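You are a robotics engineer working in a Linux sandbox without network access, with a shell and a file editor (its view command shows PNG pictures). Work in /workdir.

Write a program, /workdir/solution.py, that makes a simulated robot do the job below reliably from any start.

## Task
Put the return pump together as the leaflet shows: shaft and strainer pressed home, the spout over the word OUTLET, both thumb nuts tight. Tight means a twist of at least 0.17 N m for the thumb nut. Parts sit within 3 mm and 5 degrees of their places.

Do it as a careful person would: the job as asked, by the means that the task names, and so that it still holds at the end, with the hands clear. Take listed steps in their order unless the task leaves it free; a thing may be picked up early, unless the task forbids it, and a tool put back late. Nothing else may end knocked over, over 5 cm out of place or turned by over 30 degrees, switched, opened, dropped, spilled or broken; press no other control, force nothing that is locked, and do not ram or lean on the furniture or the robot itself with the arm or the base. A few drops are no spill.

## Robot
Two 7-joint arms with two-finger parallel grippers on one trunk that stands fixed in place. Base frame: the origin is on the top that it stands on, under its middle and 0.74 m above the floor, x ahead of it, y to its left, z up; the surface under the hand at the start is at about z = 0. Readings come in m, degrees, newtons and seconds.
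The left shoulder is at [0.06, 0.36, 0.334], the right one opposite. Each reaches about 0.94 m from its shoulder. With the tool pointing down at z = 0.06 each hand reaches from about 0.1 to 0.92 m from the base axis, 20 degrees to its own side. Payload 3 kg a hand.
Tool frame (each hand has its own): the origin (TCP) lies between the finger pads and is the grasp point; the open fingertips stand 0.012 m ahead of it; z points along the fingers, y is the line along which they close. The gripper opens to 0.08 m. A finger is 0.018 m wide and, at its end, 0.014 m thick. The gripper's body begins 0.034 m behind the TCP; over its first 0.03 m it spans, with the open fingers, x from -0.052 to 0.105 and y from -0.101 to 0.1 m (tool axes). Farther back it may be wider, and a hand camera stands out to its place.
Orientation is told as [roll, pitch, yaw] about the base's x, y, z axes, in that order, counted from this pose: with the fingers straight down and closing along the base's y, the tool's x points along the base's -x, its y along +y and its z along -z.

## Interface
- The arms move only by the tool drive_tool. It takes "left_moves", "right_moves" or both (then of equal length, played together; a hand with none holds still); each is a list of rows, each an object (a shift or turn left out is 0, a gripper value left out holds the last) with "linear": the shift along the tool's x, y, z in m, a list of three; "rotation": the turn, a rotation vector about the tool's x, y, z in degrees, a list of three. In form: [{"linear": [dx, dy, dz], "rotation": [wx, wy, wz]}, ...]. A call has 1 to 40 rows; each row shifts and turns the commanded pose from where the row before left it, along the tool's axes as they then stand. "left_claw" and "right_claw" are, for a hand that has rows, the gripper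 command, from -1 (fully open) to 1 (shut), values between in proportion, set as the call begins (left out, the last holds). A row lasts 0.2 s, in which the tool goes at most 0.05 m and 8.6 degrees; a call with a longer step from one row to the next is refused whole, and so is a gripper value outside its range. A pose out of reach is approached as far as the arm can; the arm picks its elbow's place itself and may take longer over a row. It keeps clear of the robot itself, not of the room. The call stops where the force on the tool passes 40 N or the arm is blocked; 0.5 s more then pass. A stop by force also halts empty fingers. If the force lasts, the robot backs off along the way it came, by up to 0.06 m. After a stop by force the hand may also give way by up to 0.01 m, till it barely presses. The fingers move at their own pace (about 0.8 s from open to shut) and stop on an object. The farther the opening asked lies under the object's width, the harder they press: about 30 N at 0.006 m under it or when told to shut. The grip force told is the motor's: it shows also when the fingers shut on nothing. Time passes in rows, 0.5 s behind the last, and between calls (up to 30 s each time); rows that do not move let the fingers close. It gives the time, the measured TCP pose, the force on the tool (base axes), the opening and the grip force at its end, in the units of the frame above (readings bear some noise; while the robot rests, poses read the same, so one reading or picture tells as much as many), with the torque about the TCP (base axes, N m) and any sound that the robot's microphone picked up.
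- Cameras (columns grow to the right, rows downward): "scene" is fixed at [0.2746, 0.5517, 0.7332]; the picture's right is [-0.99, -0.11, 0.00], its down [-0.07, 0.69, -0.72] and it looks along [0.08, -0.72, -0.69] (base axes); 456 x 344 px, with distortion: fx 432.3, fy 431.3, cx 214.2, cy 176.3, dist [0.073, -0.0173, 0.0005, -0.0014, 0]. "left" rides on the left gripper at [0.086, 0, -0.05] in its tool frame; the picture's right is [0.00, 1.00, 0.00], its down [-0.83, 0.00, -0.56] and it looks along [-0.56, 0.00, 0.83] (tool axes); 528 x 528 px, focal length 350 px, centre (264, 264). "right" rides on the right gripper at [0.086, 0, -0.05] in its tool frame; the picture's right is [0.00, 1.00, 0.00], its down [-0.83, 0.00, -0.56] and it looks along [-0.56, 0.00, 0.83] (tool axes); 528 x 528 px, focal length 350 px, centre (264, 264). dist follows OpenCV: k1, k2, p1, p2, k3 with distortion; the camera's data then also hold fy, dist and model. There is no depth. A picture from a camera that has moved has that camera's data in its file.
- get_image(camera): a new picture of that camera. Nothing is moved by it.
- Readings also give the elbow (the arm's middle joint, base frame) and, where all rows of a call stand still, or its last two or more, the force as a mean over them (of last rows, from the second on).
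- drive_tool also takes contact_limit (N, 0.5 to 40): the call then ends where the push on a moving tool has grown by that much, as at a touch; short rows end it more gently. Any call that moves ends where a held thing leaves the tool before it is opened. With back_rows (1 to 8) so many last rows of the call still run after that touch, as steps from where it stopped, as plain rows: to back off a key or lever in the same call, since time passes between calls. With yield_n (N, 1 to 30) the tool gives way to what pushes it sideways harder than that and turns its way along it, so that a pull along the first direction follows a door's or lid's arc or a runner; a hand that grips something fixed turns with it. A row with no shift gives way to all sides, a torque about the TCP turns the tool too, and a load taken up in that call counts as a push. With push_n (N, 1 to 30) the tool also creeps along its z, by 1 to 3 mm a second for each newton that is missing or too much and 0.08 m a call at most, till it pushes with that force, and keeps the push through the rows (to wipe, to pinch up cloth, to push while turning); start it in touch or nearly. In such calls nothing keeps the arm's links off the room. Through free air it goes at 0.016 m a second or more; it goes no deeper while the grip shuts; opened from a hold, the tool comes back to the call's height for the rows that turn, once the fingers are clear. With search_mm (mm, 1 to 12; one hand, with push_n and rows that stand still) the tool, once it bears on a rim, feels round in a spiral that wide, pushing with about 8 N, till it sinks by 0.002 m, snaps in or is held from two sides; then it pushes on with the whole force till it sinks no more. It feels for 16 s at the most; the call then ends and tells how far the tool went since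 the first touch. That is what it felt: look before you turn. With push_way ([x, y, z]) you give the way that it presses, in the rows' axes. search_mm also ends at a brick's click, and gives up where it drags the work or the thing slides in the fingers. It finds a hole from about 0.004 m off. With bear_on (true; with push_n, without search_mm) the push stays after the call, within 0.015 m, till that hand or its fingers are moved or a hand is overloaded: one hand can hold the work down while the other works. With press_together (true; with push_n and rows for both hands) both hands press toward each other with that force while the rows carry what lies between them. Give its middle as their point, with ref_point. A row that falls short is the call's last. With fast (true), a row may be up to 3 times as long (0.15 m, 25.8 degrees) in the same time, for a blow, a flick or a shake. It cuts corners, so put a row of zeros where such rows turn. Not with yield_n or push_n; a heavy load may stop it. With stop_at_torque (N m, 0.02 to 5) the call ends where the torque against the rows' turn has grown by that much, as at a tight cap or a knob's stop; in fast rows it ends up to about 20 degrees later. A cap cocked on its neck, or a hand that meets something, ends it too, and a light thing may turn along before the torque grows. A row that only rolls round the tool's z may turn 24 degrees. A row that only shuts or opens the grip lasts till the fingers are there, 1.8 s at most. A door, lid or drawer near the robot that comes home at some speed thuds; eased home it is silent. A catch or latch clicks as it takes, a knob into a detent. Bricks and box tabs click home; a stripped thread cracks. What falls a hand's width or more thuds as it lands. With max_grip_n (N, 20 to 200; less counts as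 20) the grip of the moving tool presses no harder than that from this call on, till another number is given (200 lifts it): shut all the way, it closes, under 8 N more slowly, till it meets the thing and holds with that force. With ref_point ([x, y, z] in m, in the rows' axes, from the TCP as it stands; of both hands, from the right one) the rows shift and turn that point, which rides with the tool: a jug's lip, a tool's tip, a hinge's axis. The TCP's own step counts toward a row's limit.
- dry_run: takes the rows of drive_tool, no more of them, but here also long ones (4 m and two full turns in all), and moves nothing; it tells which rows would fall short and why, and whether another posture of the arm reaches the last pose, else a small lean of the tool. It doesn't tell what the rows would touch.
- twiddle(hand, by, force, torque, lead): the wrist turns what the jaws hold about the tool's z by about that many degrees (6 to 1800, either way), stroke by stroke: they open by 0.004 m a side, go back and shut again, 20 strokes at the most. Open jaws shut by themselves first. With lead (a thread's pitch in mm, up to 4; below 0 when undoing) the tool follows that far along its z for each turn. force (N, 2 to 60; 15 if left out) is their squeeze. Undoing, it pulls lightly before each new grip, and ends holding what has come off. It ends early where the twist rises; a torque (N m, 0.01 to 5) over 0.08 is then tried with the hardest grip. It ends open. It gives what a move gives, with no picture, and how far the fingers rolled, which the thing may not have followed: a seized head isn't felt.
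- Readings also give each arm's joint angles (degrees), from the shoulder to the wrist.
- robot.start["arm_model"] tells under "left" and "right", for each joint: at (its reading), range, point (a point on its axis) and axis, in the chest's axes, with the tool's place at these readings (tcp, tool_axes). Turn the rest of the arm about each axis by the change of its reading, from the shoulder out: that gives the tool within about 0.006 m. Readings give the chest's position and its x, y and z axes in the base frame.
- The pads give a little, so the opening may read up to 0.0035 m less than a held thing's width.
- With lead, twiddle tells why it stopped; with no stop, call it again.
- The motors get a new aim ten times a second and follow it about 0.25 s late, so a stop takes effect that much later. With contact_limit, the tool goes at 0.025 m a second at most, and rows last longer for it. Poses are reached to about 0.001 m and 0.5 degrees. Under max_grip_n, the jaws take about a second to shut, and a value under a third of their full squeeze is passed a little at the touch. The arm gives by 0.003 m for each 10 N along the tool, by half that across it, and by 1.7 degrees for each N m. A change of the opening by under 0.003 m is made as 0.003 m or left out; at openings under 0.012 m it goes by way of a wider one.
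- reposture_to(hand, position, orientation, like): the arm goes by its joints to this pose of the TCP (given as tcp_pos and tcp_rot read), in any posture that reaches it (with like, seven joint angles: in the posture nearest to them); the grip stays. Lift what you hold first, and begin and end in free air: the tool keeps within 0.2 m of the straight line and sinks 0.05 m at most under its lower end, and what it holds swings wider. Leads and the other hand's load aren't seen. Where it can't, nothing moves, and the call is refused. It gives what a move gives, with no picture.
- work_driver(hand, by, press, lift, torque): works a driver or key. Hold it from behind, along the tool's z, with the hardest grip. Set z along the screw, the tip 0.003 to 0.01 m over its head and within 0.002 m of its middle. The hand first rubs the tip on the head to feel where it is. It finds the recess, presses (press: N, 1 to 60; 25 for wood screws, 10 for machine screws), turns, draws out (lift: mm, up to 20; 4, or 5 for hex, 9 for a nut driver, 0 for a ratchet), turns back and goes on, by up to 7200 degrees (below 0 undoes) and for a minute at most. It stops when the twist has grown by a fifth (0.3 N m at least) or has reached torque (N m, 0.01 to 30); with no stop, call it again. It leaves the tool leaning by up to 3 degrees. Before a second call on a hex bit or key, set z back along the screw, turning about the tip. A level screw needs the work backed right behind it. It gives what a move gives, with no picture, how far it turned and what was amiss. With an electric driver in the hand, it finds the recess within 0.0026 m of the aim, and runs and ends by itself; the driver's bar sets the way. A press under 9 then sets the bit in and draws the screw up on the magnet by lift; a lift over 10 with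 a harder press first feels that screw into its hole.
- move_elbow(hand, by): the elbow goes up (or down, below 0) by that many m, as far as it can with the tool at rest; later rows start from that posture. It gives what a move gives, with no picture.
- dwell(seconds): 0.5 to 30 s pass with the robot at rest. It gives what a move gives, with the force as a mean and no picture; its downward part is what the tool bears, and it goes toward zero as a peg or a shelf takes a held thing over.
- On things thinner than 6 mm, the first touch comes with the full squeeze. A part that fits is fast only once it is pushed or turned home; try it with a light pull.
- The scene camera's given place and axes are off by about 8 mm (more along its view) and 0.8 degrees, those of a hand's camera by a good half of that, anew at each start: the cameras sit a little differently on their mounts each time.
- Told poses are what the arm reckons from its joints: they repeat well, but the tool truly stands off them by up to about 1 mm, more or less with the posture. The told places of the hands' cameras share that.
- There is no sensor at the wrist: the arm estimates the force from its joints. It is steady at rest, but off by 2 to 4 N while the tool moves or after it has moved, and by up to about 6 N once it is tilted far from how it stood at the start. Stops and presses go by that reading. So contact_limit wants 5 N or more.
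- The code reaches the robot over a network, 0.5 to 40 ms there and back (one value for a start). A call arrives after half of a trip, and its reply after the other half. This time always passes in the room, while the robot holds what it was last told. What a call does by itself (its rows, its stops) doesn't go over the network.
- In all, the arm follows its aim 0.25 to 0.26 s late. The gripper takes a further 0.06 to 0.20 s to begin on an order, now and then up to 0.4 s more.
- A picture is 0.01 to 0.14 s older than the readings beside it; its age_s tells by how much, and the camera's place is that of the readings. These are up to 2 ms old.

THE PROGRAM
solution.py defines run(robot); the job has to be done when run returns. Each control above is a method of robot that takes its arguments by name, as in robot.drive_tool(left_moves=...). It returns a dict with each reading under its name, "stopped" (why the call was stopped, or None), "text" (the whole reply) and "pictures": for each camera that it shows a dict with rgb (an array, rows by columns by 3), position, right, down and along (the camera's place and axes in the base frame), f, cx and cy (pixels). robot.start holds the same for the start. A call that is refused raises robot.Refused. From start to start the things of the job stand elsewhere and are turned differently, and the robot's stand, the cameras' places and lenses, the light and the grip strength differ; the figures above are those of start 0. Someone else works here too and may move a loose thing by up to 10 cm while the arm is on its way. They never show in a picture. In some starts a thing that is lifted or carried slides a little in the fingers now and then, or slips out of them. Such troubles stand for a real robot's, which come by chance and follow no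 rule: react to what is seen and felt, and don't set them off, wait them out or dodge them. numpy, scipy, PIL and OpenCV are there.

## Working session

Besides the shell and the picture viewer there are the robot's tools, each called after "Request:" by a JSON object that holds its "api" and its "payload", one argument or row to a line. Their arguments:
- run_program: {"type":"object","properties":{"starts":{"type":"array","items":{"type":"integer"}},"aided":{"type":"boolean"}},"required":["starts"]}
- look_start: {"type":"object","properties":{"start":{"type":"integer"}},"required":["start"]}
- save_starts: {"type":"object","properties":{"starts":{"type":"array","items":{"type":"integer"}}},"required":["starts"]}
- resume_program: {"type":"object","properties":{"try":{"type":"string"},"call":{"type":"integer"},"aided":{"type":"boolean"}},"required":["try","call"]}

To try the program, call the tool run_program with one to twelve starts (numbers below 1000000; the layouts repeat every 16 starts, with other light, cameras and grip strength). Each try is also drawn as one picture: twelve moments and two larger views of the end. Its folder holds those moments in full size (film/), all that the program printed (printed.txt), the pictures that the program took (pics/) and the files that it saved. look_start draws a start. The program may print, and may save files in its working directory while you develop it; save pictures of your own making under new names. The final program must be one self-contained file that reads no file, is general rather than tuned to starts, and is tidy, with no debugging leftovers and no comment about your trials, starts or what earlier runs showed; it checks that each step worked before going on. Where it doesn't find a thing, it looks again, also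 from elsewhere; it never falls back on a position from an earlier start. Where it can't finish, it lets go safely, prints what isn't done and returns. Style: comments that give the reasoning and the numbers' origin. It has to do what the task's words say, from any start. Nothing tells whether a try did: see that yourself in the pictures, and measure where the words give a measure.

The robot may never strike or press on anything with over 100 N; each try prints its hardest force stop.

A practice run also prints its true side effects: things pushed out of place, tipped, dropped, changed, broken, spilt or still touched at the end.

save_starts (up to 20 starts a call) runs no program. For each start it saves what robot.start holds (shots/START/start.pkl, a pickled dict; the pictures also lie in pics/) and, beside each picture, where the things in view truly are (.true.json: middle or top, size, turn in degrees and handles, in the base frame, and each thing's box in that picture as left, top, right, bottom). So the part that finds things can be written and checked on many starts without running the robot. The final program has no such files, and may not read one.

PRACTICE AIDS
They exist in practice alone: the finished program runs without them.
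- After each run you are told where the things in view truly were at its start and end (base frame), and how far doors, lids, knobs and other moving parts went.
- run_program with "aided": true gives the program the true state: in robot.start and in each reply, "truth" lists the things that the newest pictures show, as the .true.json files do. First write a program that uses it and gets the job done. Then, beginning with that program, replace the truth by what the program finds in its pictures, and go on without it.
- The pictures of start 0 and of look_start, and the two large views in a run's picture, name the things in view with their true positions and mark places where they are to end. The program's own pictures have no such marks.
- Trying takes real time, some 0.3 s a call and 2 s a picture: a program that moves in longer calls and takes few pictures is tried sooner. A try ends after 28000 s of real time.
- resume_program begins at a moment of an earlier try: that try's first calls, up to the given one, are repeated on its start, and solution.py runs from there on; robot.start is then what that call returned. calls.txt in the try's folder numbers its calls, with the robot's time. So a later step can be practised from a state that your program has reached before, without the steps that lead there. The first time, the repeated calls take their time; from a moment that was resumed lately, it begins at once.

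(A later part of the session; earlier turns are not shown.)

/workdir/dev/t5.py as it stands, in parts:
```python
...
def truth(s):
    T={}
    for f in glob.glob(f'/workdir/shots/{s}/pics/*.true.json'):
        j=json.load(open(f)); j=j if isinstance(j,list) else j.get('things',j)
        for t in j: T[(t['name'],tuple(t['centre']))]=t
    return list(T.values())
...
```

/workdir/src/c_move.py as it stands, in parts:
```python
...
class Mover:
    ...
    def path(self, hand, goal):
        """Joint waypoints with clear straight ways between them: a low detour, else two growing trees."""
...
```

View /workdir/start0/pics/000_scene.png

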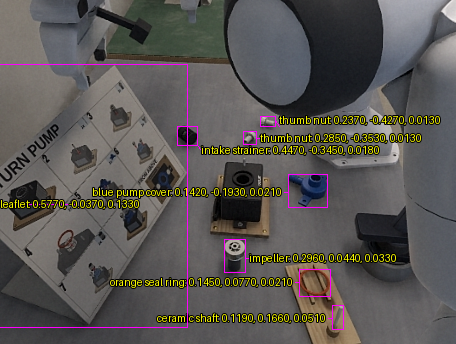

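```bash
cd /workdir && cat dev/xlib.py dev/x.sh; cat dev/util.py dev/show.py dev/mont.py dev/t5.py dev/t7.py; ls runs; cat start0/pics/*.true.json 2>/dev/null | head -60; ls start0/pics
```

```text
# ---- dev experiment helpers
import pickle,time
np.set_printoptions(suppress=True,linewidth=170,precision=4)
SPH=unit(np.array([n for n in itertools.product((-1,0,1),repeat=3) if any(n)],float))
BODY0=pose((0.290,-0.1196,0),turn(EZ,-90))
class X(Planner):
    def __init__(s,robot):
        st=pickle.load(open('/workdir/shots/0/start.pkl','rb'))
        class R: pass
        r=R(); r.start={**st,**robot.start}; super().__init__(r); s.robot=robot
        s.shots=[]; s.n=0
        s.obstacles['body']=hull(BODY,BODY0)
        s.obstacles['leaflet']=[Convex.box(pose((0.577,-0.037,0),turn(EZ,-106)),(-0.21,-0.1,0),(0.21,0.1,0.265))]
    def call(s,control,**a):
        r=super().call(control,**a); s.n+=1; return r
    def say(s,tag,hand,r=None):
        T=s.tool(hand); print(s.n,tag,(T[:3,3]*1000).round(1),np.array(s.now[hand+'_tcp_rot']),'F',s.force(hand),'gap',s.gap(hand),s.now[hand+'_grasp_force'],'stop',r and r['stopped'] and r['stopped'][:90])
        if r: print('      ',[l for l in r['text'].split('\n') if not l.startswith(('left','right','chest','time','stopped'))],s.now[hand+'_torque'])
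    def pic(s,hand,tag=''):
        r=s.call('get_image',camera=hand); s.shots.append((hand,r['pictures'][hand],{k:v for k,v in s.now.items() if k not in('pictures',)},tag))
        pickle.dump(s.shots,open('shots.pkl','wb'))
        return r
    def truth(s,r,*names):
        for t in r.get('truth',[]):
            if any(n in t['name'] for n in names): print('   TRUE',t['name'],t['centre'],t['yaw'],t['tilt'],t['foot_top_z'])
    def steps(s,hand,way,n,limit=35,name=None):
        for k in range(n):
            r=s.drive(hand,[{'linear':(s.tool(hand)[:3,:3].T@way).tolist()}]+[{'linear':[0,0,0]}]*3)
            print(s.n,'step',(s.tool(hand)[:3,3]*1000).round(1),'F',s.force(hand),'gap',s.gap(hand),r['stopped'],[l for l in r['text'].split('\n') if not l.startswith(('left','right','chest','time','stopped'))])
            if r['stopped'] or abs(s.force(hand)[2])>limit: break
    def take(s,part,p):
        h=p.hand; way=s.way_to_grip(part,part.where@p.held); s.make_way(h,part.middle)
        s.travel(h,s.best_posture(h,way)[1]); s.glide(h,way[1],opening=s.opening(part)); s.pic(h,'pre')
        s.say('down',h,s.line(h,way[2],step=0.01)); s.say('shut',h,s.fingers(h,0))
        s.obstacles.pop(part.name,None)
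        s.load[h]=apply(inverse(p.held),part.shape.corners[::3])
        s.say('lift',h,s.line(h,shifted(way[2],EZ*0.01),lifted(way[2],part,p.held,TRAVEL_FLOOR),step=0.01))
    def carry(s,part,p):
        h=p.hand; way=s.way_to_seat(part,p.held,p.target); s.make_way(h,p.target[:3,3])
        s.travel(h,s.best_posture(h,way)[1]); s.glide(h,way[0]); s.say('carried',h); return way[1]
    def let_go(s,part,p):
        h=p.hand; s.load[h]=np.zeros((0,3)); s.drive(h,[{'linear':[0,0,0]}]*3,part.width+0.012); s.truth(s.pic(h,'rel'),part.name.split()[-1])
        s.line(h,shifted(s.tool(h),EZ*0.11),step=0.015); s.truth(s.pic(h,'up'),part.name.split()[-1])
cd /workdir; cat src/[a-y]_*.py > dev/k.py; cat dev/k.py dev/xlib.py dev/$1.py > solution.py; python -c "import solution"
import sys,pickle,json,glob,time
from k import *
from mont import mont
np.set_printoptions(suppress=True,linewidth=170)
ST=pickle.load(open('/workdir/shots/0/start.pkl','rb'))
ARMS={h:Arm(h,ST) for h in HANDS}
SPH=unit(np.array([n for n in itertools.product((-1,0,1),repeat=3) if any(n)],float))
def mkview(s,mounts):
    h,p,now=s[:3]
    T=pose(now[h+'_tcp_pos'],Rotation.from_euler('xyz',now[h+'_tcp_rot'],degrees=True).as_matrix()@POINTING_DOWN)
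    balls=[c+1.05*r*SPH for a in HANDS for c,r,l in zip(ARMS[a].balls(np.array(now[a+'_joint angles']))[0],BALL_RADIUS,BALL_LINK) if a!=h or l<=3]
    v=View(p,mounts[h],T,now[h+'_finger_gap'],balls); v.raw=p['rgb']; v.hand=h; return v
def draw(v,items,zoom=3,half=None,gamma=0.7,reach=2):
    c=v.project(apply(items[0][1],items[0][0].middle)); pts=v.project(apply(items[0][1],items[0][0].corners))
    half=half or int(abs(pts-c).max())+8; zoom=zoom if zoom<20 else zoom/(2*half)
    M=np.array([[zoom,0,(half-c[0])*zoom],[0,zoom,(half-c[1])*zoom]]); n=int(2*half*zoom)
    im=cv2.warpAffine((255*(v.raw/255.)**gamma).astype(np.uint8),M,(n,n),flags=cv2.INTER_CUBIC)
    for sh,T in items:
        P,px,N,t=v.outline(sh,T,3.0)
        if not len(P): continue
        o,w=v.edges_near(px,N,t,reach)
        for p,a,b in zip(px@M[:,:2].T+M[:,2],o,w):
            cv2.circle(im,(int(p[0]*16),int(p[1]*16)),14,(0,255,0) if b>0.12 and abs(a)<0.7 else (255,0,0),-1,cv2.LINE_AA,4)
    return im
def plane(v,o,ex,ey,xr,yr,ppm=6,gamma=0.55,grid=10):
    import vz
    class C: pass
    c=C(); c.proj=v.project; c.rgb=v.raw
    return vz.plane(c,o,ex,ey,xr,yr,ppm,gamma,grid)
def cost(sh,T,views,blockers=()):
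    tot=n=0
    for v in views:
        if not hasattr(v,'m'): v.m=v.free(blockers,0.3)
        P,px,N,t=v.outline(sh,T,2.5); s=v.sample(v.m,px)>0.99
        if s.sum()<5: continue
        o,w=v.edges_near(px[s],N[s],t[s],2); tot+=(w*np.exp(-0.5*(o/0.6)**2)).sum(); n+=len(w)
    return -tot/n
def tune(make,p,T,views,spread,rounds=3,mount=None,step=0.35):
    p=dict(p)
    for r in range(rounds):
        for v in views:
            if not hasattr(v,'told0'): v.told0=v.told.copy()
            v.told=v.told0.copy()
        T,s=fit(make(p),T,views,spread,mount=mount)
        for v in views:
            U,_=fit(make(p),T,[v],[.0006]*3+[0,0,0],reaches=(3,2,2)); v.told=shifted(v.told,(T-U)[:3,3])
        for k in p:
            d=np.array([-2,-1,0,1,2])*step; c=[cost(make({**p,k:p[k]+x}),T,views) for x in d]
            a=np.polyfit(d,c,2); p[k]=round(float(p[k]+(np.clip(-a[1]/2/a[0],d[0],d[-1]) if a[0]>0 else d[np.argmin(c)])),2)
        print(round(s,3),round(cost(make(p),T,views),3),p,(T[:3,3]*1000).round(2),rotvec(T[:3,:3]).round(2))
    return p,T
import sys,pickle,numpy as np,cv2
from mont import mont
S=pickle.load(open('/workdir/runs/'+sys.argv[1]+'/shots.pkl','rb'))
idx=eval(sys.argv[2]) if len(sys.argv)>2 and sys.argv[2]!='all' else range(len(S))
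ims=[]
for i in idx:
    h,p,now,tag=S[i]; im=(255*(p['rgb']/255.)**0.65).astype(np.uint8)
    if p['down'][2]>0: im=im[::-1,::-1]
    if len(sys.argv)>4 and tag in ('','obs'):
        k=int(sys.argv[4]); im=cv2.resize(im[264-k:264+k,264-k:264+k],(528,528),interpolation=cv2.INTER_CUBIC)
    im=im.copy(); cv2.putText(im,f'{i} {h} {tag}',(5,20),0,0.6,(255,255,0),2); ims.append(im)
c=int(sys.argv[3]) if len(sys.argv)>3 else 4
mont(ims,c,'/workdir/pics/m.png',min(1,1600/528/c))
import sys,pickle,numpy as np
from PIL import Image
def mont(ims,cols,out,scale=1,flip=False):
    ims=[Image.fromarray(i) if isinstance(i,np.ndarray) else i for i in ims]
    if flip: ims=[i.rotate(180) for i in ims]
    ims=[i.resize((int(i.width*scale),int(i.height*scale)),Image.LANCZOS) for i in ims]
    w=max(i.width for i in ims);h=max(i.height for i in ims)
    W=Image.new('RGB',(w*cols,h*((len(ims)+cols-1)//cols)))
    for k,i in enumerate(ims): W.paste(i,((k%cols)*w,(k//cols)*h))
    W.save(out)
if __name__=='__main__':
    S=pickle.load(open(sys.argv[1]+'/shots.pkl','rb'))
    idx=eval(sys.argv[2]); 
    mont([S[i][2]['rgb'] for i in idx],int(sys.argv[3]),'/workdir/pics/m.png',float(sys.argv[4]),len(sys.argv)>5)
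from util import *
import re
def truth(s):
    T={}
    for f in glob.glob(f'/workdir/shots/{s}/pics/*.true.json'):
        j=json.load(open(f)); j=j if isinstance(j,list) else j.get('things',j)
        for t in j: T[(t['name'],tuple(t['centre']))]=t
    return list(T.values())
def survey(s):
    d=glob.glob(f'/workdir/runs/00[567]_start{s}/shots.pkl')[0]; return pickle.load(open(d,'rb'))
if __name__=='__main__':
  ims=[]
  for s in [s for s in range(16) if any(t["name"]=="leaflet" for t in truth(s))][:8:2]:
    L=[t for t in truth(s) if t['name']=='leaflet'][0]; print(L)
    W=pose((*L['centre'][:2],0),turn(EZ,L['yaw']))
    mounts={h:Mount() for h in HANDS}; V=[mkview(x,mounts) for x in survey(s)]
    V.sort(key=lambda v:length(v.project(W[:3,3])-264))
    for v in V[:2]:
        im=v.raw.copy()
        for pts,c in (([(-.21,-.0965,0),(.21,-.0965,0),(.21,.038,.265),(-.21,.038,.265)],(0,255,0)),([(-.21,.0965,0),(.21,.0965,0),(.21,.038,.265),(-.21,.038,.265)],(255,0,0))):
            cv2.polylines(im,[v.project(apply(W,np.array(pts))).astype(np.int32)],True,c,1)
        ims.append(im)
  mont(ims,4,'/workdir/pics/m.png',0.75)
from t5 import *
import os
TR=[np.array(list(itertools.product(*zip(a,b)))) for a,b in (((-0.065,-0.052,0),(0.045,0.052,0.08)),((-0.135,-0.035,0.07),(0.075,0.035,0.115)),((-0.14,-0.022,0.1),(0.01,0.022,0.5)))]
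for s in eval(sys.argv[1]):
    t=time.time(); TT=truth(s)
    mounts={h:Mount() for h in HANDS}; V=[mkview(x,mounts) for x in survey(s)]
    f=f'/tmp/c{s}.pkl'
    if not os.path.exists(f):
        C=[v.coarse(4) for v in V]; M=[v.free() for v in C]
        W=best_match(LEAFLET,[pose((0.58,0,0),turn(EZ,y)) for y in range(-135,-44,5)],C,M,(0.16,0.4),0.012)
        W,sup=fit(LEAFLET,W,C,[0.02,0.02,0.001,0,0,5],reaches=(4,3,2))
        bl=TR+[apply(W,LEAFLET_CORNERS)]
        r=search(Thing('body',BODY,(BLACK,70,80,90)),[v.coarse(3) for v in V],(0.1,-0.6),(0.6,0.6),bl); B=r[0][0]; print('body',[round(x[1],2) for x in r])
        for h in HANDS:
            Bh,sb=fit(BODY,B,[v for v in V if v.hand==h],[0.005,0.005,0.001,0,0,2],bl,reaches=(9,7,5,4,3,2,2),mount=mounts[h])
        pickle.dump((W,Bh,{h:mounts[h].error for h in HANDS}),open(f,'wb'))
    W,B,E=pickle.load(open(f,'rb'))
    for h in HANDS: mounts[h].error=E[h]; mounts[h].known=True
    bl=TR+[apply(W,LEAFLET_CORNERS),apply(B,BODY.corners)]
    P=pump_parts(); print('START',s)
    for th in [Thing('holder',HOLDER,(WOOD,10,80,100)),P[3],P[1],P[6],P[4]]:
        t=time.time(); r=search(th,V,(-0.05,-0.75),(0.7,0.75),bl)
        bl.append(apply(r[0][0],th.shape.corners)) if r else 0
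        print('  ',th.name,round(time.time()-t,1),[(round(sc,2),*(apply(w,th.shape.middle)[:2]*1000).round().astype(int).tolist(),round(angle_between(w[:3,2],EZ)),round(heading(level_axes(w)[:,0]))) for w,sc in r[:5 if 'nut' in th.name else 2]],[(x['centre'][:2],x['yaw']) for x in TT if th.name.split()[-1] in x['name']])
002_start0
003_start0
004_start0
005_start0
006_start1
006_start2
006_start3
007_start10
007_start11
007_start12
007_start13
007_start14
007_start15
007_start4
007_start5
007_start6
007_start7
007_start8
007_start9
008_start0
009_start0
010_start0
011_start0
012_start0
013_start0
014_start0
015_start0
016_start0
017_start0
018_start0
019_start0
020_start0
021_start0
022_start0
023_start0
024_start0
025_start0
026_start0
027_start0
028_start0
029_start0
030_start0
031_start0
032_start0
033_start0
034_start0
035_start0
035_start1
035_start2
035_start3
035_start4
035_start5
035_start6
035_start7
000_left.json
000_left.png
000_right.json
000_right.png
000_scene.json
000_scene.png
```

```bash
cd /workdir && cat runs/033_start0/printed.txt | cut -c1-260 | head -40; echo; cat runs/029_start0/printed.txt | cut -c1-220 | tail -40; ls pics
```

```text
strainer False 2.082073979222235 right [ 90.      -0.     155.8846] [0.    0.    0.032] 0.6856920719146729
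8 down [ 439.3 -337.9   17.8] [ -0.3  30.1 -41.9] F [0.8 3.5 0.3] gap 0.0538 0.1 stop None
       ['stops so far: 1, the hardest at 43 N'] [-0.25, 0.06, 0.1]
9 shut [ 439.4 -337.9   17.9] [ -0.3  30.1 -41.9] F [0.7 3.5 0.5] gap 0.0355 30.3 stop None
       ['stops so far: 1, the hardest at 43 N'] [-0.23, 0.06, 0.11]
10 lift [ 438.9 -337.7   77.3] [ -0.3  30.  -41.9] F [ 2.3 -0.2  1.9] gap 0.0 23.8 stop stopped in row 7 (right hand): the held thing left the tool; the commanded pose is now the
       ['stops so far: 1, the hardest at 43 N'] [0.08, 0.2, -0.06]
14 carried [ 394.8 -321.4  115.1] [ -0.2  30.  -60.1] F [1.6 0.5 1.8] gap 0.0 23.5 stop None
   TRUE intake strainer [0.459, -0.314, 0.018] 41.0 90 [-0.005, 0.041]
17 touch [ 395.2 -321.7   15. ] [ -0.2  30.1 -60.1] F [-0.2  1.3  4.8] gap 0.0 23.4 stop None
       ['stops so far: 1, the hardest at 43 N'] [-0.01, 0.14, -0.06]
target [ 0.3949 -0.3211  0.0178] [ 0.4108 -0.3488  0.0178]
   TRUE intake strainer [0.459, -0.314, 0.018] 41.0 90 [-0.005, 0.041]
   TRUE intake strainer [0.462, -0.311, 0.017] 40.0 90 [-0.005, 0.039]
   TRUE intake strainer [0.462, -0.311, 0.017] 40.0 90 [-0.005, 0.039]
strainer False 2.0355743173136873 right [ 90.      -0.     155.8846] [0.    0.    0.032] 0.6525824069976807
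26 down [ 394.7 -321.1   18.4] [  0.2  30.  -60. ] F [-1.6 -1.1  6.4] gap 0.0533 0.1 stop None
       ['stops so far: 1, the hardest at 43 N'] [-0.02, -0.22, 0.02]
27 shut [ 394.5 -321.3   17.7] [  0.1  30.1 -60.2] F [ 0.7 -0.2  2.2] gap 0.0 22.2 stop None
       ['stops so far: 1, the hardest at 43 N'] [0.01, -0.1, -0.28]
28 lift [ 394.3 -321.3  115.1] [  0.1  30.1 -60.2] F [-0.9 -0.5  0.3] gap 0.0 21.2 stop None
       ['stops so far: 1, the hardest at 43 N'] [0.07, 0.04, -0.09]
29 carried [ 394.6 -321.3  115. ] [  0.1  30.1 -60.2] F [-0.7 -0.5  0.3] gap 0.0 21.6 stop None
   TRUE intake strainer [0.463, -0.31, 0.017] 40.0 90 [-0.005, 0.039]
32 touch [ 395.4 -322.4   15. ] [  0.1  30.1 -60.2] F [2.1 1.1 1.5] gap 0.0 21.3 stop stopped in row 11 (right hand): the force on the tool changed by as much as was asked; the
       ['stops so far: 1, the hardest at 43 N'] [-0.15, 0.37, -0.01]
target [ 0.3948 -0.3211  0.0178] [ 0.4108 -0.3488  0.0178]
   TRUE intake strainer [0.463, -0.31, 0.017] 40.0 90 [-0.005, 0.039]
   TRUE intake strainer [0.463, -0.31, 0.017] 40.0 90 [-0.005, 0.039]
   TRUE intake strainer [0.463, -0.31, 0.017] 40.0 90 [-0.005, 0.039]
second thumb nut False 1.7945233580849664 left [-0. 75. -0.] [-0.0023  0.      0.03  ] 0.670940637588501
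47 down [ 278.3 -362.8   15. ] [  -0.1  -14.8 -118.2] F [ 0.1 -0.2  1.4] gap 0.0428 0.0 stop None
       ['stops so far: 1, the hardest at 43 N'] [0.02, -0.01, -0.16]
48 shut [ 278.4 -362.8   15.2] [   0.   -14.8 -118.2] F [ 0.1 -0.4  1.2] gap 0.0237 30.3 stop None
       ['stops so far: 1, the hardest at 43 N'] [0.07, 0.0, -0.15]
49 lift [ 279.  -362.6  115.3] [   0.   -14.9 -118.1] F [ 0.2 -0.9 -0.6] gap 0.0237 30.1 stop None
       ['stops so far: 1, the hardest at 43 N'] [0.21, 0.06, -0.28]
61 carried [319.8 126.5 114.9] [ -0.1 -15.2 150.2] F [ 0.5 -1.1  1.3] gap 0.0237 29.6 stop None
   TRUE thumb nut [0.33, 0.121, 0.017] 13.0 90 [0.005, 0.03]
   TRUE thumb nut [0.29, -0.074, 0.111] 141.0 0 [0.093, 0.13]

[(-54.7, -0.21), (-65.2, -0.1), (-75.1, -0.09), (-85.0, -0.1), (-95.0, -0.2), (-104.8, -0.19), (-114.8, -0.09), (-125.0, -0.12), (-135.1, -0.16)]
37 end [289.9 -74.  126. ] [  -0.2   -0.1 -135.1] F [ 0.7 -0.9  1.5] gap 0.0237 30.0 stop None
   TRUE blue pump cover [0.274, -0.12, 0.109] -90.0 1 [0.087, 0.132]
   TRUE thumb nut [0.285, -0.353, 0.013] 62.0 90 [0.0, 0.025]
   TRUE thumb nut [0.29, -0.074, 0.111] 51.0 0 [0.093, 0.129]
41 shut [289.7 -73.8 126.3] [  0.1   0.  -45.1] F [ 0.1 -0.5  0.6] gap 0.0237 30.3 stop None
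       ['stops so far: 1, the hardest at 43 N'] [0.06, -0.1, -0.05]
[(-55.0, -0.17), (-64.8, -0.17), (-74.8, -0.23), (-85.1, -0.16), (-95.0, -0.25), (-105.0, -0.06), (-114.9, -0.03), (-124.8, -0.08), (-134.8, -0.21)]
50 end [290.  -73.8 126.1] [   0.     0.  -134.8] F [ 0.2 -1.2  1.7] gap 0.0237 30.4 stop None
   TRUE blue pump cover [0.274, -0.12, 0.11] -90.0 2 [0.086, 0.134]
   TRUE thumb nut [0.285, -0.353, 0.013] 62.0 90 [0.0, 0.025]
   TRUE thumb nut [0.29, -0.074, 0.111] -39.0 0 [0.093, 0.129]
54 shut [289.6 -73.7 126.2] [ -0.1  -0.2 -44.9] F [ 1.2 -1.4  1.1] gap 0.0237 30.3 stop None
       ['stops so far: 1, the hardest at 43 N'] [0.24, 0.12, -0.15]
[(-55.0, -0.24), (-65.1, -0.23), (-74.9, -0.15), (-84.9, -0.21), (-95.0, -0.12), (-104.9, -0.11), (-114.8, -0.26), (-124.8, -0.27), (-135.1, -0.24)]
63 end [290.1 -73.7 125.9] [  -0.1   -0.2 -135.1] F [-0.1  0.9  0.8] gap 0.0237 30.1 stop None
   TRUE blue pump cover [0.274, -0.12, 0.11] -90.0 4 [0.085, 0.135]
   TRUE thumb nut [0.285, -0.353, 0.013] 62.0 90 [0.0, 0.025]
   TRUE thumb nut [0.29, -0.074, 0.111] -129.0 0 [0.092, 0.129]
67 shut [289.5 -73.4 126.1] [ -0.1  -0.2 -44.9] F [-1.3 -1.5  0.7] gap 0.0237 29.8 stop None
       ['stops so far: 1, the hardest at 43 N'] [0.03, -0.01, -0.07]
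[(-54.9, 0.0), (-64.9, -0.21), (-75.2, -0.22), (-85.1, -0.28), (-95.0, -0.11), (-105.0, -0.11), (-114.9, -0.17), (-124.8, -0.12), (-135.1, -0.17)]
76 end [290.  -73.5 125.9] [   0.     0.1 -135.1] F [-0.7  0.6  0.5] gap 0.0237 30.1 stop None
   TRUE blue pump cover [0.274, -0.119, 0.111] -90.0 5 [0.084, 0.137]
   TRUE thumb nut [0.285, -0.353, 0.013] 62.0 90 [0.0, 0.025]
   TRUE thumb nut [0.29, -0.074, 0.11] 141.0 0 [0.092, 0.129]
80 shut [289.7 -73.6 126.1] [ -0.2  -0.1 -45.1] F [-1.7 -2.2  0.1] gap 0.0237 30.0 stop None
       ['stops so far: 1, the hardest at 43 N'] [0.01, 0.07, -0.27]
[(-54.9, -0.27), (-64.9, -0.23), (-74.8, -0.11), (-85.2, -0.18), (-95.1, -0.23), (-105.0, -0.32), (-115.0, -0.26), (-125.0, -0.1), (-134.9, -0.12)]
89 end [289.8 -73.7 125.9] [  -0.2   -0.1 -134.9] F [ 1.1 -0.4  1.7] gap 0.0237 30.1 stop None
   TRUE blue pump cover [0.274, -0.119, 0.111] -90.0 6 [0.083, 0.139]
   TRUE thumb nut [0.285, -0.353, 0.013] 62.0 90 [0.0, 0.025]
   TRUE thumb nut [0.29, -0.074, 0.11] 51.0 0 [0.092, 0.128]
93 shut [289.7 -73.7 126.4] [  0.1  -0.1 -45. ] F [-1.5 -1.8  0.5] gap 0.0237 30.3 stop None
       ['stops so far: 1, the hardest at 43 N'] [-0.06, -0.09, -0.1]
[(-55.0, -0.22), (-64.9, -0.12), (-74.9, -0.14), (-85.2, -0.13), (-95.1, -0.13), (-105.2, -0.15), (-115.1, -0.1), (-125.0, -0.15), (-135.0, -0.11)]
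102 end [289.8 -73.7 126.1] [   0.    -0.1 -135. ] F [ 0.1 -1.4  0.6] gap 0.0237 29.6 stop None
   TRUE blue pump cover [0.274, -0.118, 0.112] -90.0 7 [0.082, 0.141]
   TRUE thumb nut [0.285, -0.353, 0.013] 62.0 90 [0.0, 0.025]
   TRUE thumb nut [0.29, -0.074, 0.11] -38.0 0 [0.092, 0.128]
a.png
all_scene.png
m.png
```

```bash
cd /workdir && python - <<'E'
import pickle
S=pickle.load(open('runs/034_start0/shots.pkl','rb'))
print(len(S),[ (s[0],s[3]) for s in S])
now=S[-1][2]
for k,v in now.items():
    if k not in('arm_model',): print(k,':',str(v)[:900])
E
cat runs/034_start0/printed.txt | cut -c1-240 | tail -30
```

```text
5 [('right', 'pre'), ('right', 'hover'), ('right', 'touch'), ('right', 'rel'), ('right', 'up')]
stopped : None
text : taken
time : 749.2
left_tcp_pos : [0.0195, 0.8335, 0.3997]
left_tcp_rot : [-0.1, 0.1, 95.0]
left_force : [-0.3, 0.0, -0.1]
left_torque : [0.0, -0.25, -0.1]
left_finger_gap : 0.0367
left_grasp_force : 0.0
left_joint angles : [-91.6, -14.9, -3.0, 124.9, -0.7, 70.2, 0.7]
left_elbow : [0.056, 0.358, 0.6612]
right_tcp_pos : [0.2904, -0.1687, 0.243]
right_tcp_rot : [0.3, -59.8, 89.8]
right_force : [1.5, -1.5, 0.3]
right_torque : [-0.18, 0.16, -0.21]
right_finger_gap : 0.0374
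right_grasp_force : 0.2
right_joint angles : [-88.3, 37.3, 79.3, 160.6, -132.9, -31.1, 37.2]
right_elbow : [0.1469, -0.5609, 0.5761]
chest position : [0.0, 0.0, 0.3339]
chest axes : [[1.0, 0.0, 0.0], [0.0, 1.0, 0.0], [0.0, 0.0, 1.0]]
stops so far : 1, the hardest at 43 N
taken : 
truth : [{'name': 'orange seal ring', 'centre': [0.291, -0.12, 0.086], 'size': [0.057, 0.057, 0.004], 'yaw': -180.0, 'tilt': 0, 'foot_top_z': [0.084, 0.088]}, {'name': 'blue pump cover', 'centre': [0.274, -0.12, 0.109], 'size': [0.114, 0.09, 0.042], 'yaw': -90.0, 'tilt': 0, 'foot_top_z': [0.088, 0.13]}, {'name': 'thumb nut', 'centre': [0.305, -0.175, 0.099], 'size': [0.025, 0.025, 0.036], 'yaw': -111.0, 'tilt': 100, 'foot_top_z': [0.08, 0.117]}, {'name': 'thumb nut', 'centre': [0.29, -0.074, 0.111], 'size': [0.025, 0.025, 0.036], 'yaw': 141.0, 'tilt': 0, 'foot_top_z': [0.093, 0.13]}, {'name': 'intake strainer', 'centre': [0.405, -0.329, 0.018], 'size': [0.036, 0.036, 0.044], 'yaw': 30.0, 'tilt': 90, 'foot_top_z': [-0.002, 0.038]}, {'name': 'leaflet', 'centre': [0.577, -0.037, 0.133], 'size': [0.42, 0.193, 0.265], 'yaw': -106.0, 'tilt': 0, 'foot_top_z': [0.0, 0.265]}, {'name': 'pump parts holder'
right joints allow a turn about the tool's z of : [80.0, -280.0]
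left_mean force : [-0.34, 0.11, -0.47]
right_mean force : [-1.92, -0.24, 2.46]
every row is in reach : 
stopped in row 7 (right hand) : the force on the tool changed by as much as was asked; the commanded pose now lies on the row's line, as far along as the tool got
3.943627834613724 right [  0. 120.   0.] [-0.003  0.     0.03 ]
4 down [324.4 130.8  15.8] [  0.   30.1 119.9] F [0.2 0.5 0.4] gap 0.0433 0.1 stop None
       ['stops so far: 1, the hardest at 43 N'] [-0.14, -0.07, 0.28]
5 shut [324.4 130.8  15.5] [  0.   30.1 119.9] F [0.2 0.2 0.4] gap 0.0233 29.6 stop None
       ['stops so far: 1, the hardest at 43 N'] [-0.11, -0.08, 0.3]
6 lift [324.  130.5 115.6] [  0.   30.1 119.9] F [-0.5  1.4 -0.8] gap 0.0233 29.8 stop None
       ['stops so far: 1, the hardest at 43 N'] [-0.34, -0.2, 0.16]
21 carried [ 290.3 -168.6  187.5] [  0.3 -59.9  89.8] F [ 1.1 -0.4  1.5] gap 0.0233 30.2 stop None
   TRUE thumb nut [0.29, -0.163, 0.126] -75.0 4 [0.107, 0.145]
   TRUE thumb nut [0.29, -0.074, 0.111] 141.0 0 [0.093, 0.13]
24 touch [ 290.6 -169.2  133.1] [  0.3 -59.9  89.8] F [-1.6 -0.1  2.7] gap 0.0233 29.8 stop stopped in row 7 (right hand): the force on the tool changed by as much as was asked; the 
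       ['stops so far: 1, the hardest at 43 N'] [-0.3, -0.22, -0.16]
target [ 0.29   -0.1686  0.129 ] [ 0.29   -0.1656  0.099 ]
   TRUE thumb nut [0.291, -0.163, 0.122] -75.0 4 [0.102, 0.141]
   TRUE thumb nut [0.29, -0.074, 0.111] 141.0 0 [0.093, 0.13]
   TRUE thumb nut [0.296, -0.156, 0.116] -56.0 41 [0.091, 0.14]
   TRUE thumb nut [0.29, -0.074, 0.111] 141.0 0 [0.093, 0.13]
   TRUE thumb nut [0.305, -0.175, 0.099] -111.0 100 [0.08, 0.117]
   TRUE thumb nut [0.29, -0.074, 0.111] 141.0 0 [0.093, 0.13]
```

```bash
cd /workdir && cat dev/t9.py dev/x4.py; echo ------; cat dev/x3.py; python - <<'E'
import sys; sys.path.insert(0,'dev')
from t5 import *
for s in range(16):
    print(s,[(t['name'].split()[-1],*[round(c*1000) for c in t['centre'][:2]],round(t['yaw'])) for t in truth(s)])
E
```

```text
from util import *
mounts={h:Mount() for h in HANDS}
ims=[]
def crop(v,c,half):
    p=v.project(np.array(c)); z=360/(2*half/v.pixel_size(np.array(c)))
    M=np.array([[z,0,180-p[0]*z],[0,z,180-p[1]*z]])
    return cv2.warpAffine((255*(v.raw/255.)**0.6).astype(np.uint8),M,(360,360),flags=cv2.INTER_CUBIC)
S=pickle.load(open('/workdir/runs/033_start0/shots.pkl','rb'))
ims.append(crop(mkview(S[0],mounts),(0.447,-0.345,0.018),0.04))
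for i in (1,3,4): ims.append(crop(mkview(S[i],mounts),(0.46,-0.312,0.018),0.04))
for s,c in ((7,(0.28,-0.051,0.018)),(2,(0.373,-0.022,0.018))):
    S=pickle.load(open(f'/workdir/runs/035_start{s}/shots.pkl','rb')); st=pickle.load(open(f'/workdir/runs/035_start{s}/state.pkl','rb'))
    for h in HANDS: mounts[h].error=st[3][h]
    V=[mkview(x,mounts) for x in S]; V,_=clearest(V,[v.free() for v in V],np.array(c),4)
    ims+=[crop(v,c,0.04) for v in V]
mont(ims,4,'/workdir/pics/m.png',1)
def run(robot):
    m=X(robot); Z=[{'linear':[0,0,0]}]
    m.obstacles['cover']=hull(COVER,BODY0@pose((0,0,0.088)))
    m.obstacles['nut1']=hull(NUT,BODY0@pose((-0.046,0,0.093)))
    m.obstacles['holder']=hull(HOLDER,pose((0.1352,0.1107,0),turn(EZ,-73.87)))
    P=pump_parts(); nut,st=P[5],P[6]; part=nut
    nut.where=resting(NUT,(0.33,0.121),120,90)
    m.obstacles[nut.name]=hull(NUT,nut.where)
    N=BODY0@pose((0.046,0,0.099))
    p=m.plan(part,part.where,spun(N),lambda t:abs(t-45)/30,8)
    print(p.cost,p.hand,rotvec(p.held[:3,:3]),p.held[:3,3])
    m.take(part,p); T=m.carry(part,p); h=p.hand
    m.glide(h,shifted(T,EZ*0.008),step=0.01); m.truth(m.pic(h,'hover'),'nut')
    m.say('touch',h,m.line(h,shifted(T,-EZ*0.004),step=0.001,contact_limit=6)); print('target',T[:3,3],p.target[:3,3]); m.truth(m.pic(h,'touch'),'nut')
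    m.let_go(part,p)
------
def run(robot):
    m=X(robot); W,O='left','right'
    m.obstacles['cover']=hull(COVER,BODY0@pose((0,0,0.088)))
    m.line(O,shifted(m.tool(O),EZ*0.08)); m.park(O)
    N=BODY0@pose((-0.046,0,0.093))
    q,tools=m.choose(W,[[shifted(N@grip(33,0,sp),EZ*0.06),N@grip(33,0,sp-50),N@grip(33,0,sp+50),N@grip(33,0,sp)] for sp in (0,180)],0.036)
    m.travel(W,q); m.line(W,tools[0],opening=0.034); T=tools[-1]; m.line(W,T,step=0.005)
    at=lambda a:T@pose(axes=turn(EZ,a)); Z=[{'linear':[0,0,0]}]
    for k in range(7):
        m.drive(W,Z*3,0.034); m.line(W,at(-45)); m.say('shut',W,m.fingers(W,0)); out=[]
        for j in range(9):
            r=m.drive(W,[{'rotation':[0,0,5]}]*2+Z*2); out.append((round(m.now[W+'_tcp_rot'][2],1),m.now[W+'_torque'][2])+(('HEARD',r['heard']) if 'heard' in r else ()))
            if abs(m.now[W+'_torque'][2])>0.6: break
        m.aim[W]=at(-45+10*(j+1)); print(out); m.say('end',W); m.truth(m.pic(W,'s'),'nut','cover')
        if j<8: break
0 [('impeller', 296, 44, -42), ('ring', 145, 77, -74), ('cover', 142, -193, 61), ('shaft', 119, 166, -74), ('nut', 285, -353, 62), ('nut', 237, -427, 158), ('strainer', 447, -345, 138), ('leaflet', 577, -37, -106)]
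1 [('impeller', 459, 158, 159), ('ring', 120, 164, -106), ('cover', 392, -161, 116), ('shaft', 146, 254, -106), ('nut', 248, -341, 43), ('nut', 398, -494, -46), ('strainer', 224, -225, 157), ('leaflet', 578, -157, -91)]
2 [('impeller', 207, 318, 159), ('ring', 353, 368, -109), ('shaft', 384, 456, -109), ('nut', 240, -3, 83), ('nut', 84, -39, 64), ('strainer', 373, -22, 35), ('leaflet', 620, 69, -95), ('holder', 365, 401, -109)]
3 [('impeller', 294, 348, -131), ('ring', 153, 472, -116), ('cover', 294, -34, 11), ('shaft', 194, 555, -116), ('nut', 369, -190, 103), ('nut', 270, -142, 19), ('strainer', 191, -249, 74)]
4 [('impeller', 221, 69, -158), ('ring', 128, 135, -83), ('cover', 144, -94, 12), ('shaft', 118, 227, -83), ('nut', 203, -211, 101), ('nut', 216, -279, 35), ('strainer', 350, -424, 14), ('leaflet', 650, -40, -82)]
5 [('impeller', 353, 256, 103), ('ring', 215, 320, -85), ('cover', 437, -24, -79), ('shaft', 207, 413, -85), ('nut', 168, 40, 136), ('nut', 360, -229, 160), ('strainer', 281, -266, 120), ('leaflet', 620, -53, -93)]
6 [('impeller', 341, 344, 67), ('ring', 109, 509, -74), ('cover', 215, -58, 116), ('shaft', 84, 599, -74), ('nut', 368, 276, 126), ('nut', 339, 104, -36), ('strainer', 109, -53, 175), ('leaflet', 552, 276, -92), ('holder', 99, 543, -74)]
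7 [('impeller', 280, 238, 44), ('ring', 373, 315, -104), ('cover', 190, -33, -95), ('shaft', 396, 405, -104), ('nut', 250, -134, 48), ('nut', 162, 83, 65), ('strainer', 280, -51, -111), ('leaflet', 518, 4, -73), ('holder', 382, 349, -104)]
8 [('impeller', 72, 196, -87), ('ring', 184, 201, -75), ('cover', 342, -436, -163), ('nut', 158, -215, 54), ('nut', 355, -187, 105), ('strainer', 338, -129, -6), ('leaflet', 553, -38, -70)]
9 [('impeller', 118, -134, 90), ('ring', 166, 77, -77), ('cover', 287, -634, -84), ('shaft', 144, 168, -77), ('nut', 423, -126, -90), ('nut', 240, -372, -4), ('strainer', 372, -494, 12), ('leaflet', 653, -169, -100)]
10 [('ring', 268, 167, -70), ('cover', 362, -246, 170), ('shaft', 236, 254, -70), ('nut', 235, -330, 140), ('nut', 256, -389, -138), ('strainer', 237, -255, 132), ('leaflet', 563, 57, -81)]
11 [('impeller', 468, -223, -6), ('ring', 246, 218, -79), ('cover', 63, -153, 85), ('shaft', 228, 309, -79), ('nut', 206, -78, -158), ('nut', 265, -286, -90), ('strainer', 230, -519, 178), ('leaflet', 642, -200, -94)]
12 [('impeller', 121, 223, 70), ('ring', 256, 188, -124), ('cover', 236, -506, -141), ('shaft', 308, 265, -124), ('nut', 176, 56, 164), ('nut', 279, -160, -127), ('strainer', 125, -114, -16), ('leaflet', 557, 56, -111)]
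13 [('impeller', 258, 355, 124), ('ring', 184, 492, -129), ('cover', 251, -290, -99), ('shaft', 242, 565, -129), ('nut', 415, 64, 104), ('strainer', 375, -112, 34), ('leaflet', 591, 268, -97)]
14 [('impeller', 215, -104, -82), ('ring', 216, 179, -57), ('cover', 394, -188, 44), ('nut', 397, -52, -42), ('nut', 131, -234, -83), ('strainer', 266, -349, -121), ('leaflet', 608, -141, -92)]
15 [('ring', 330, 409, -111), ('cover', 408, 198, -141), ('shaft', 363, 496, -111), ('nut', 250, -91, 24), ('strainer', 371, -389, 16), ('leaflet', 650, 101, -101), ('holder', 342, 442, -111)]
```

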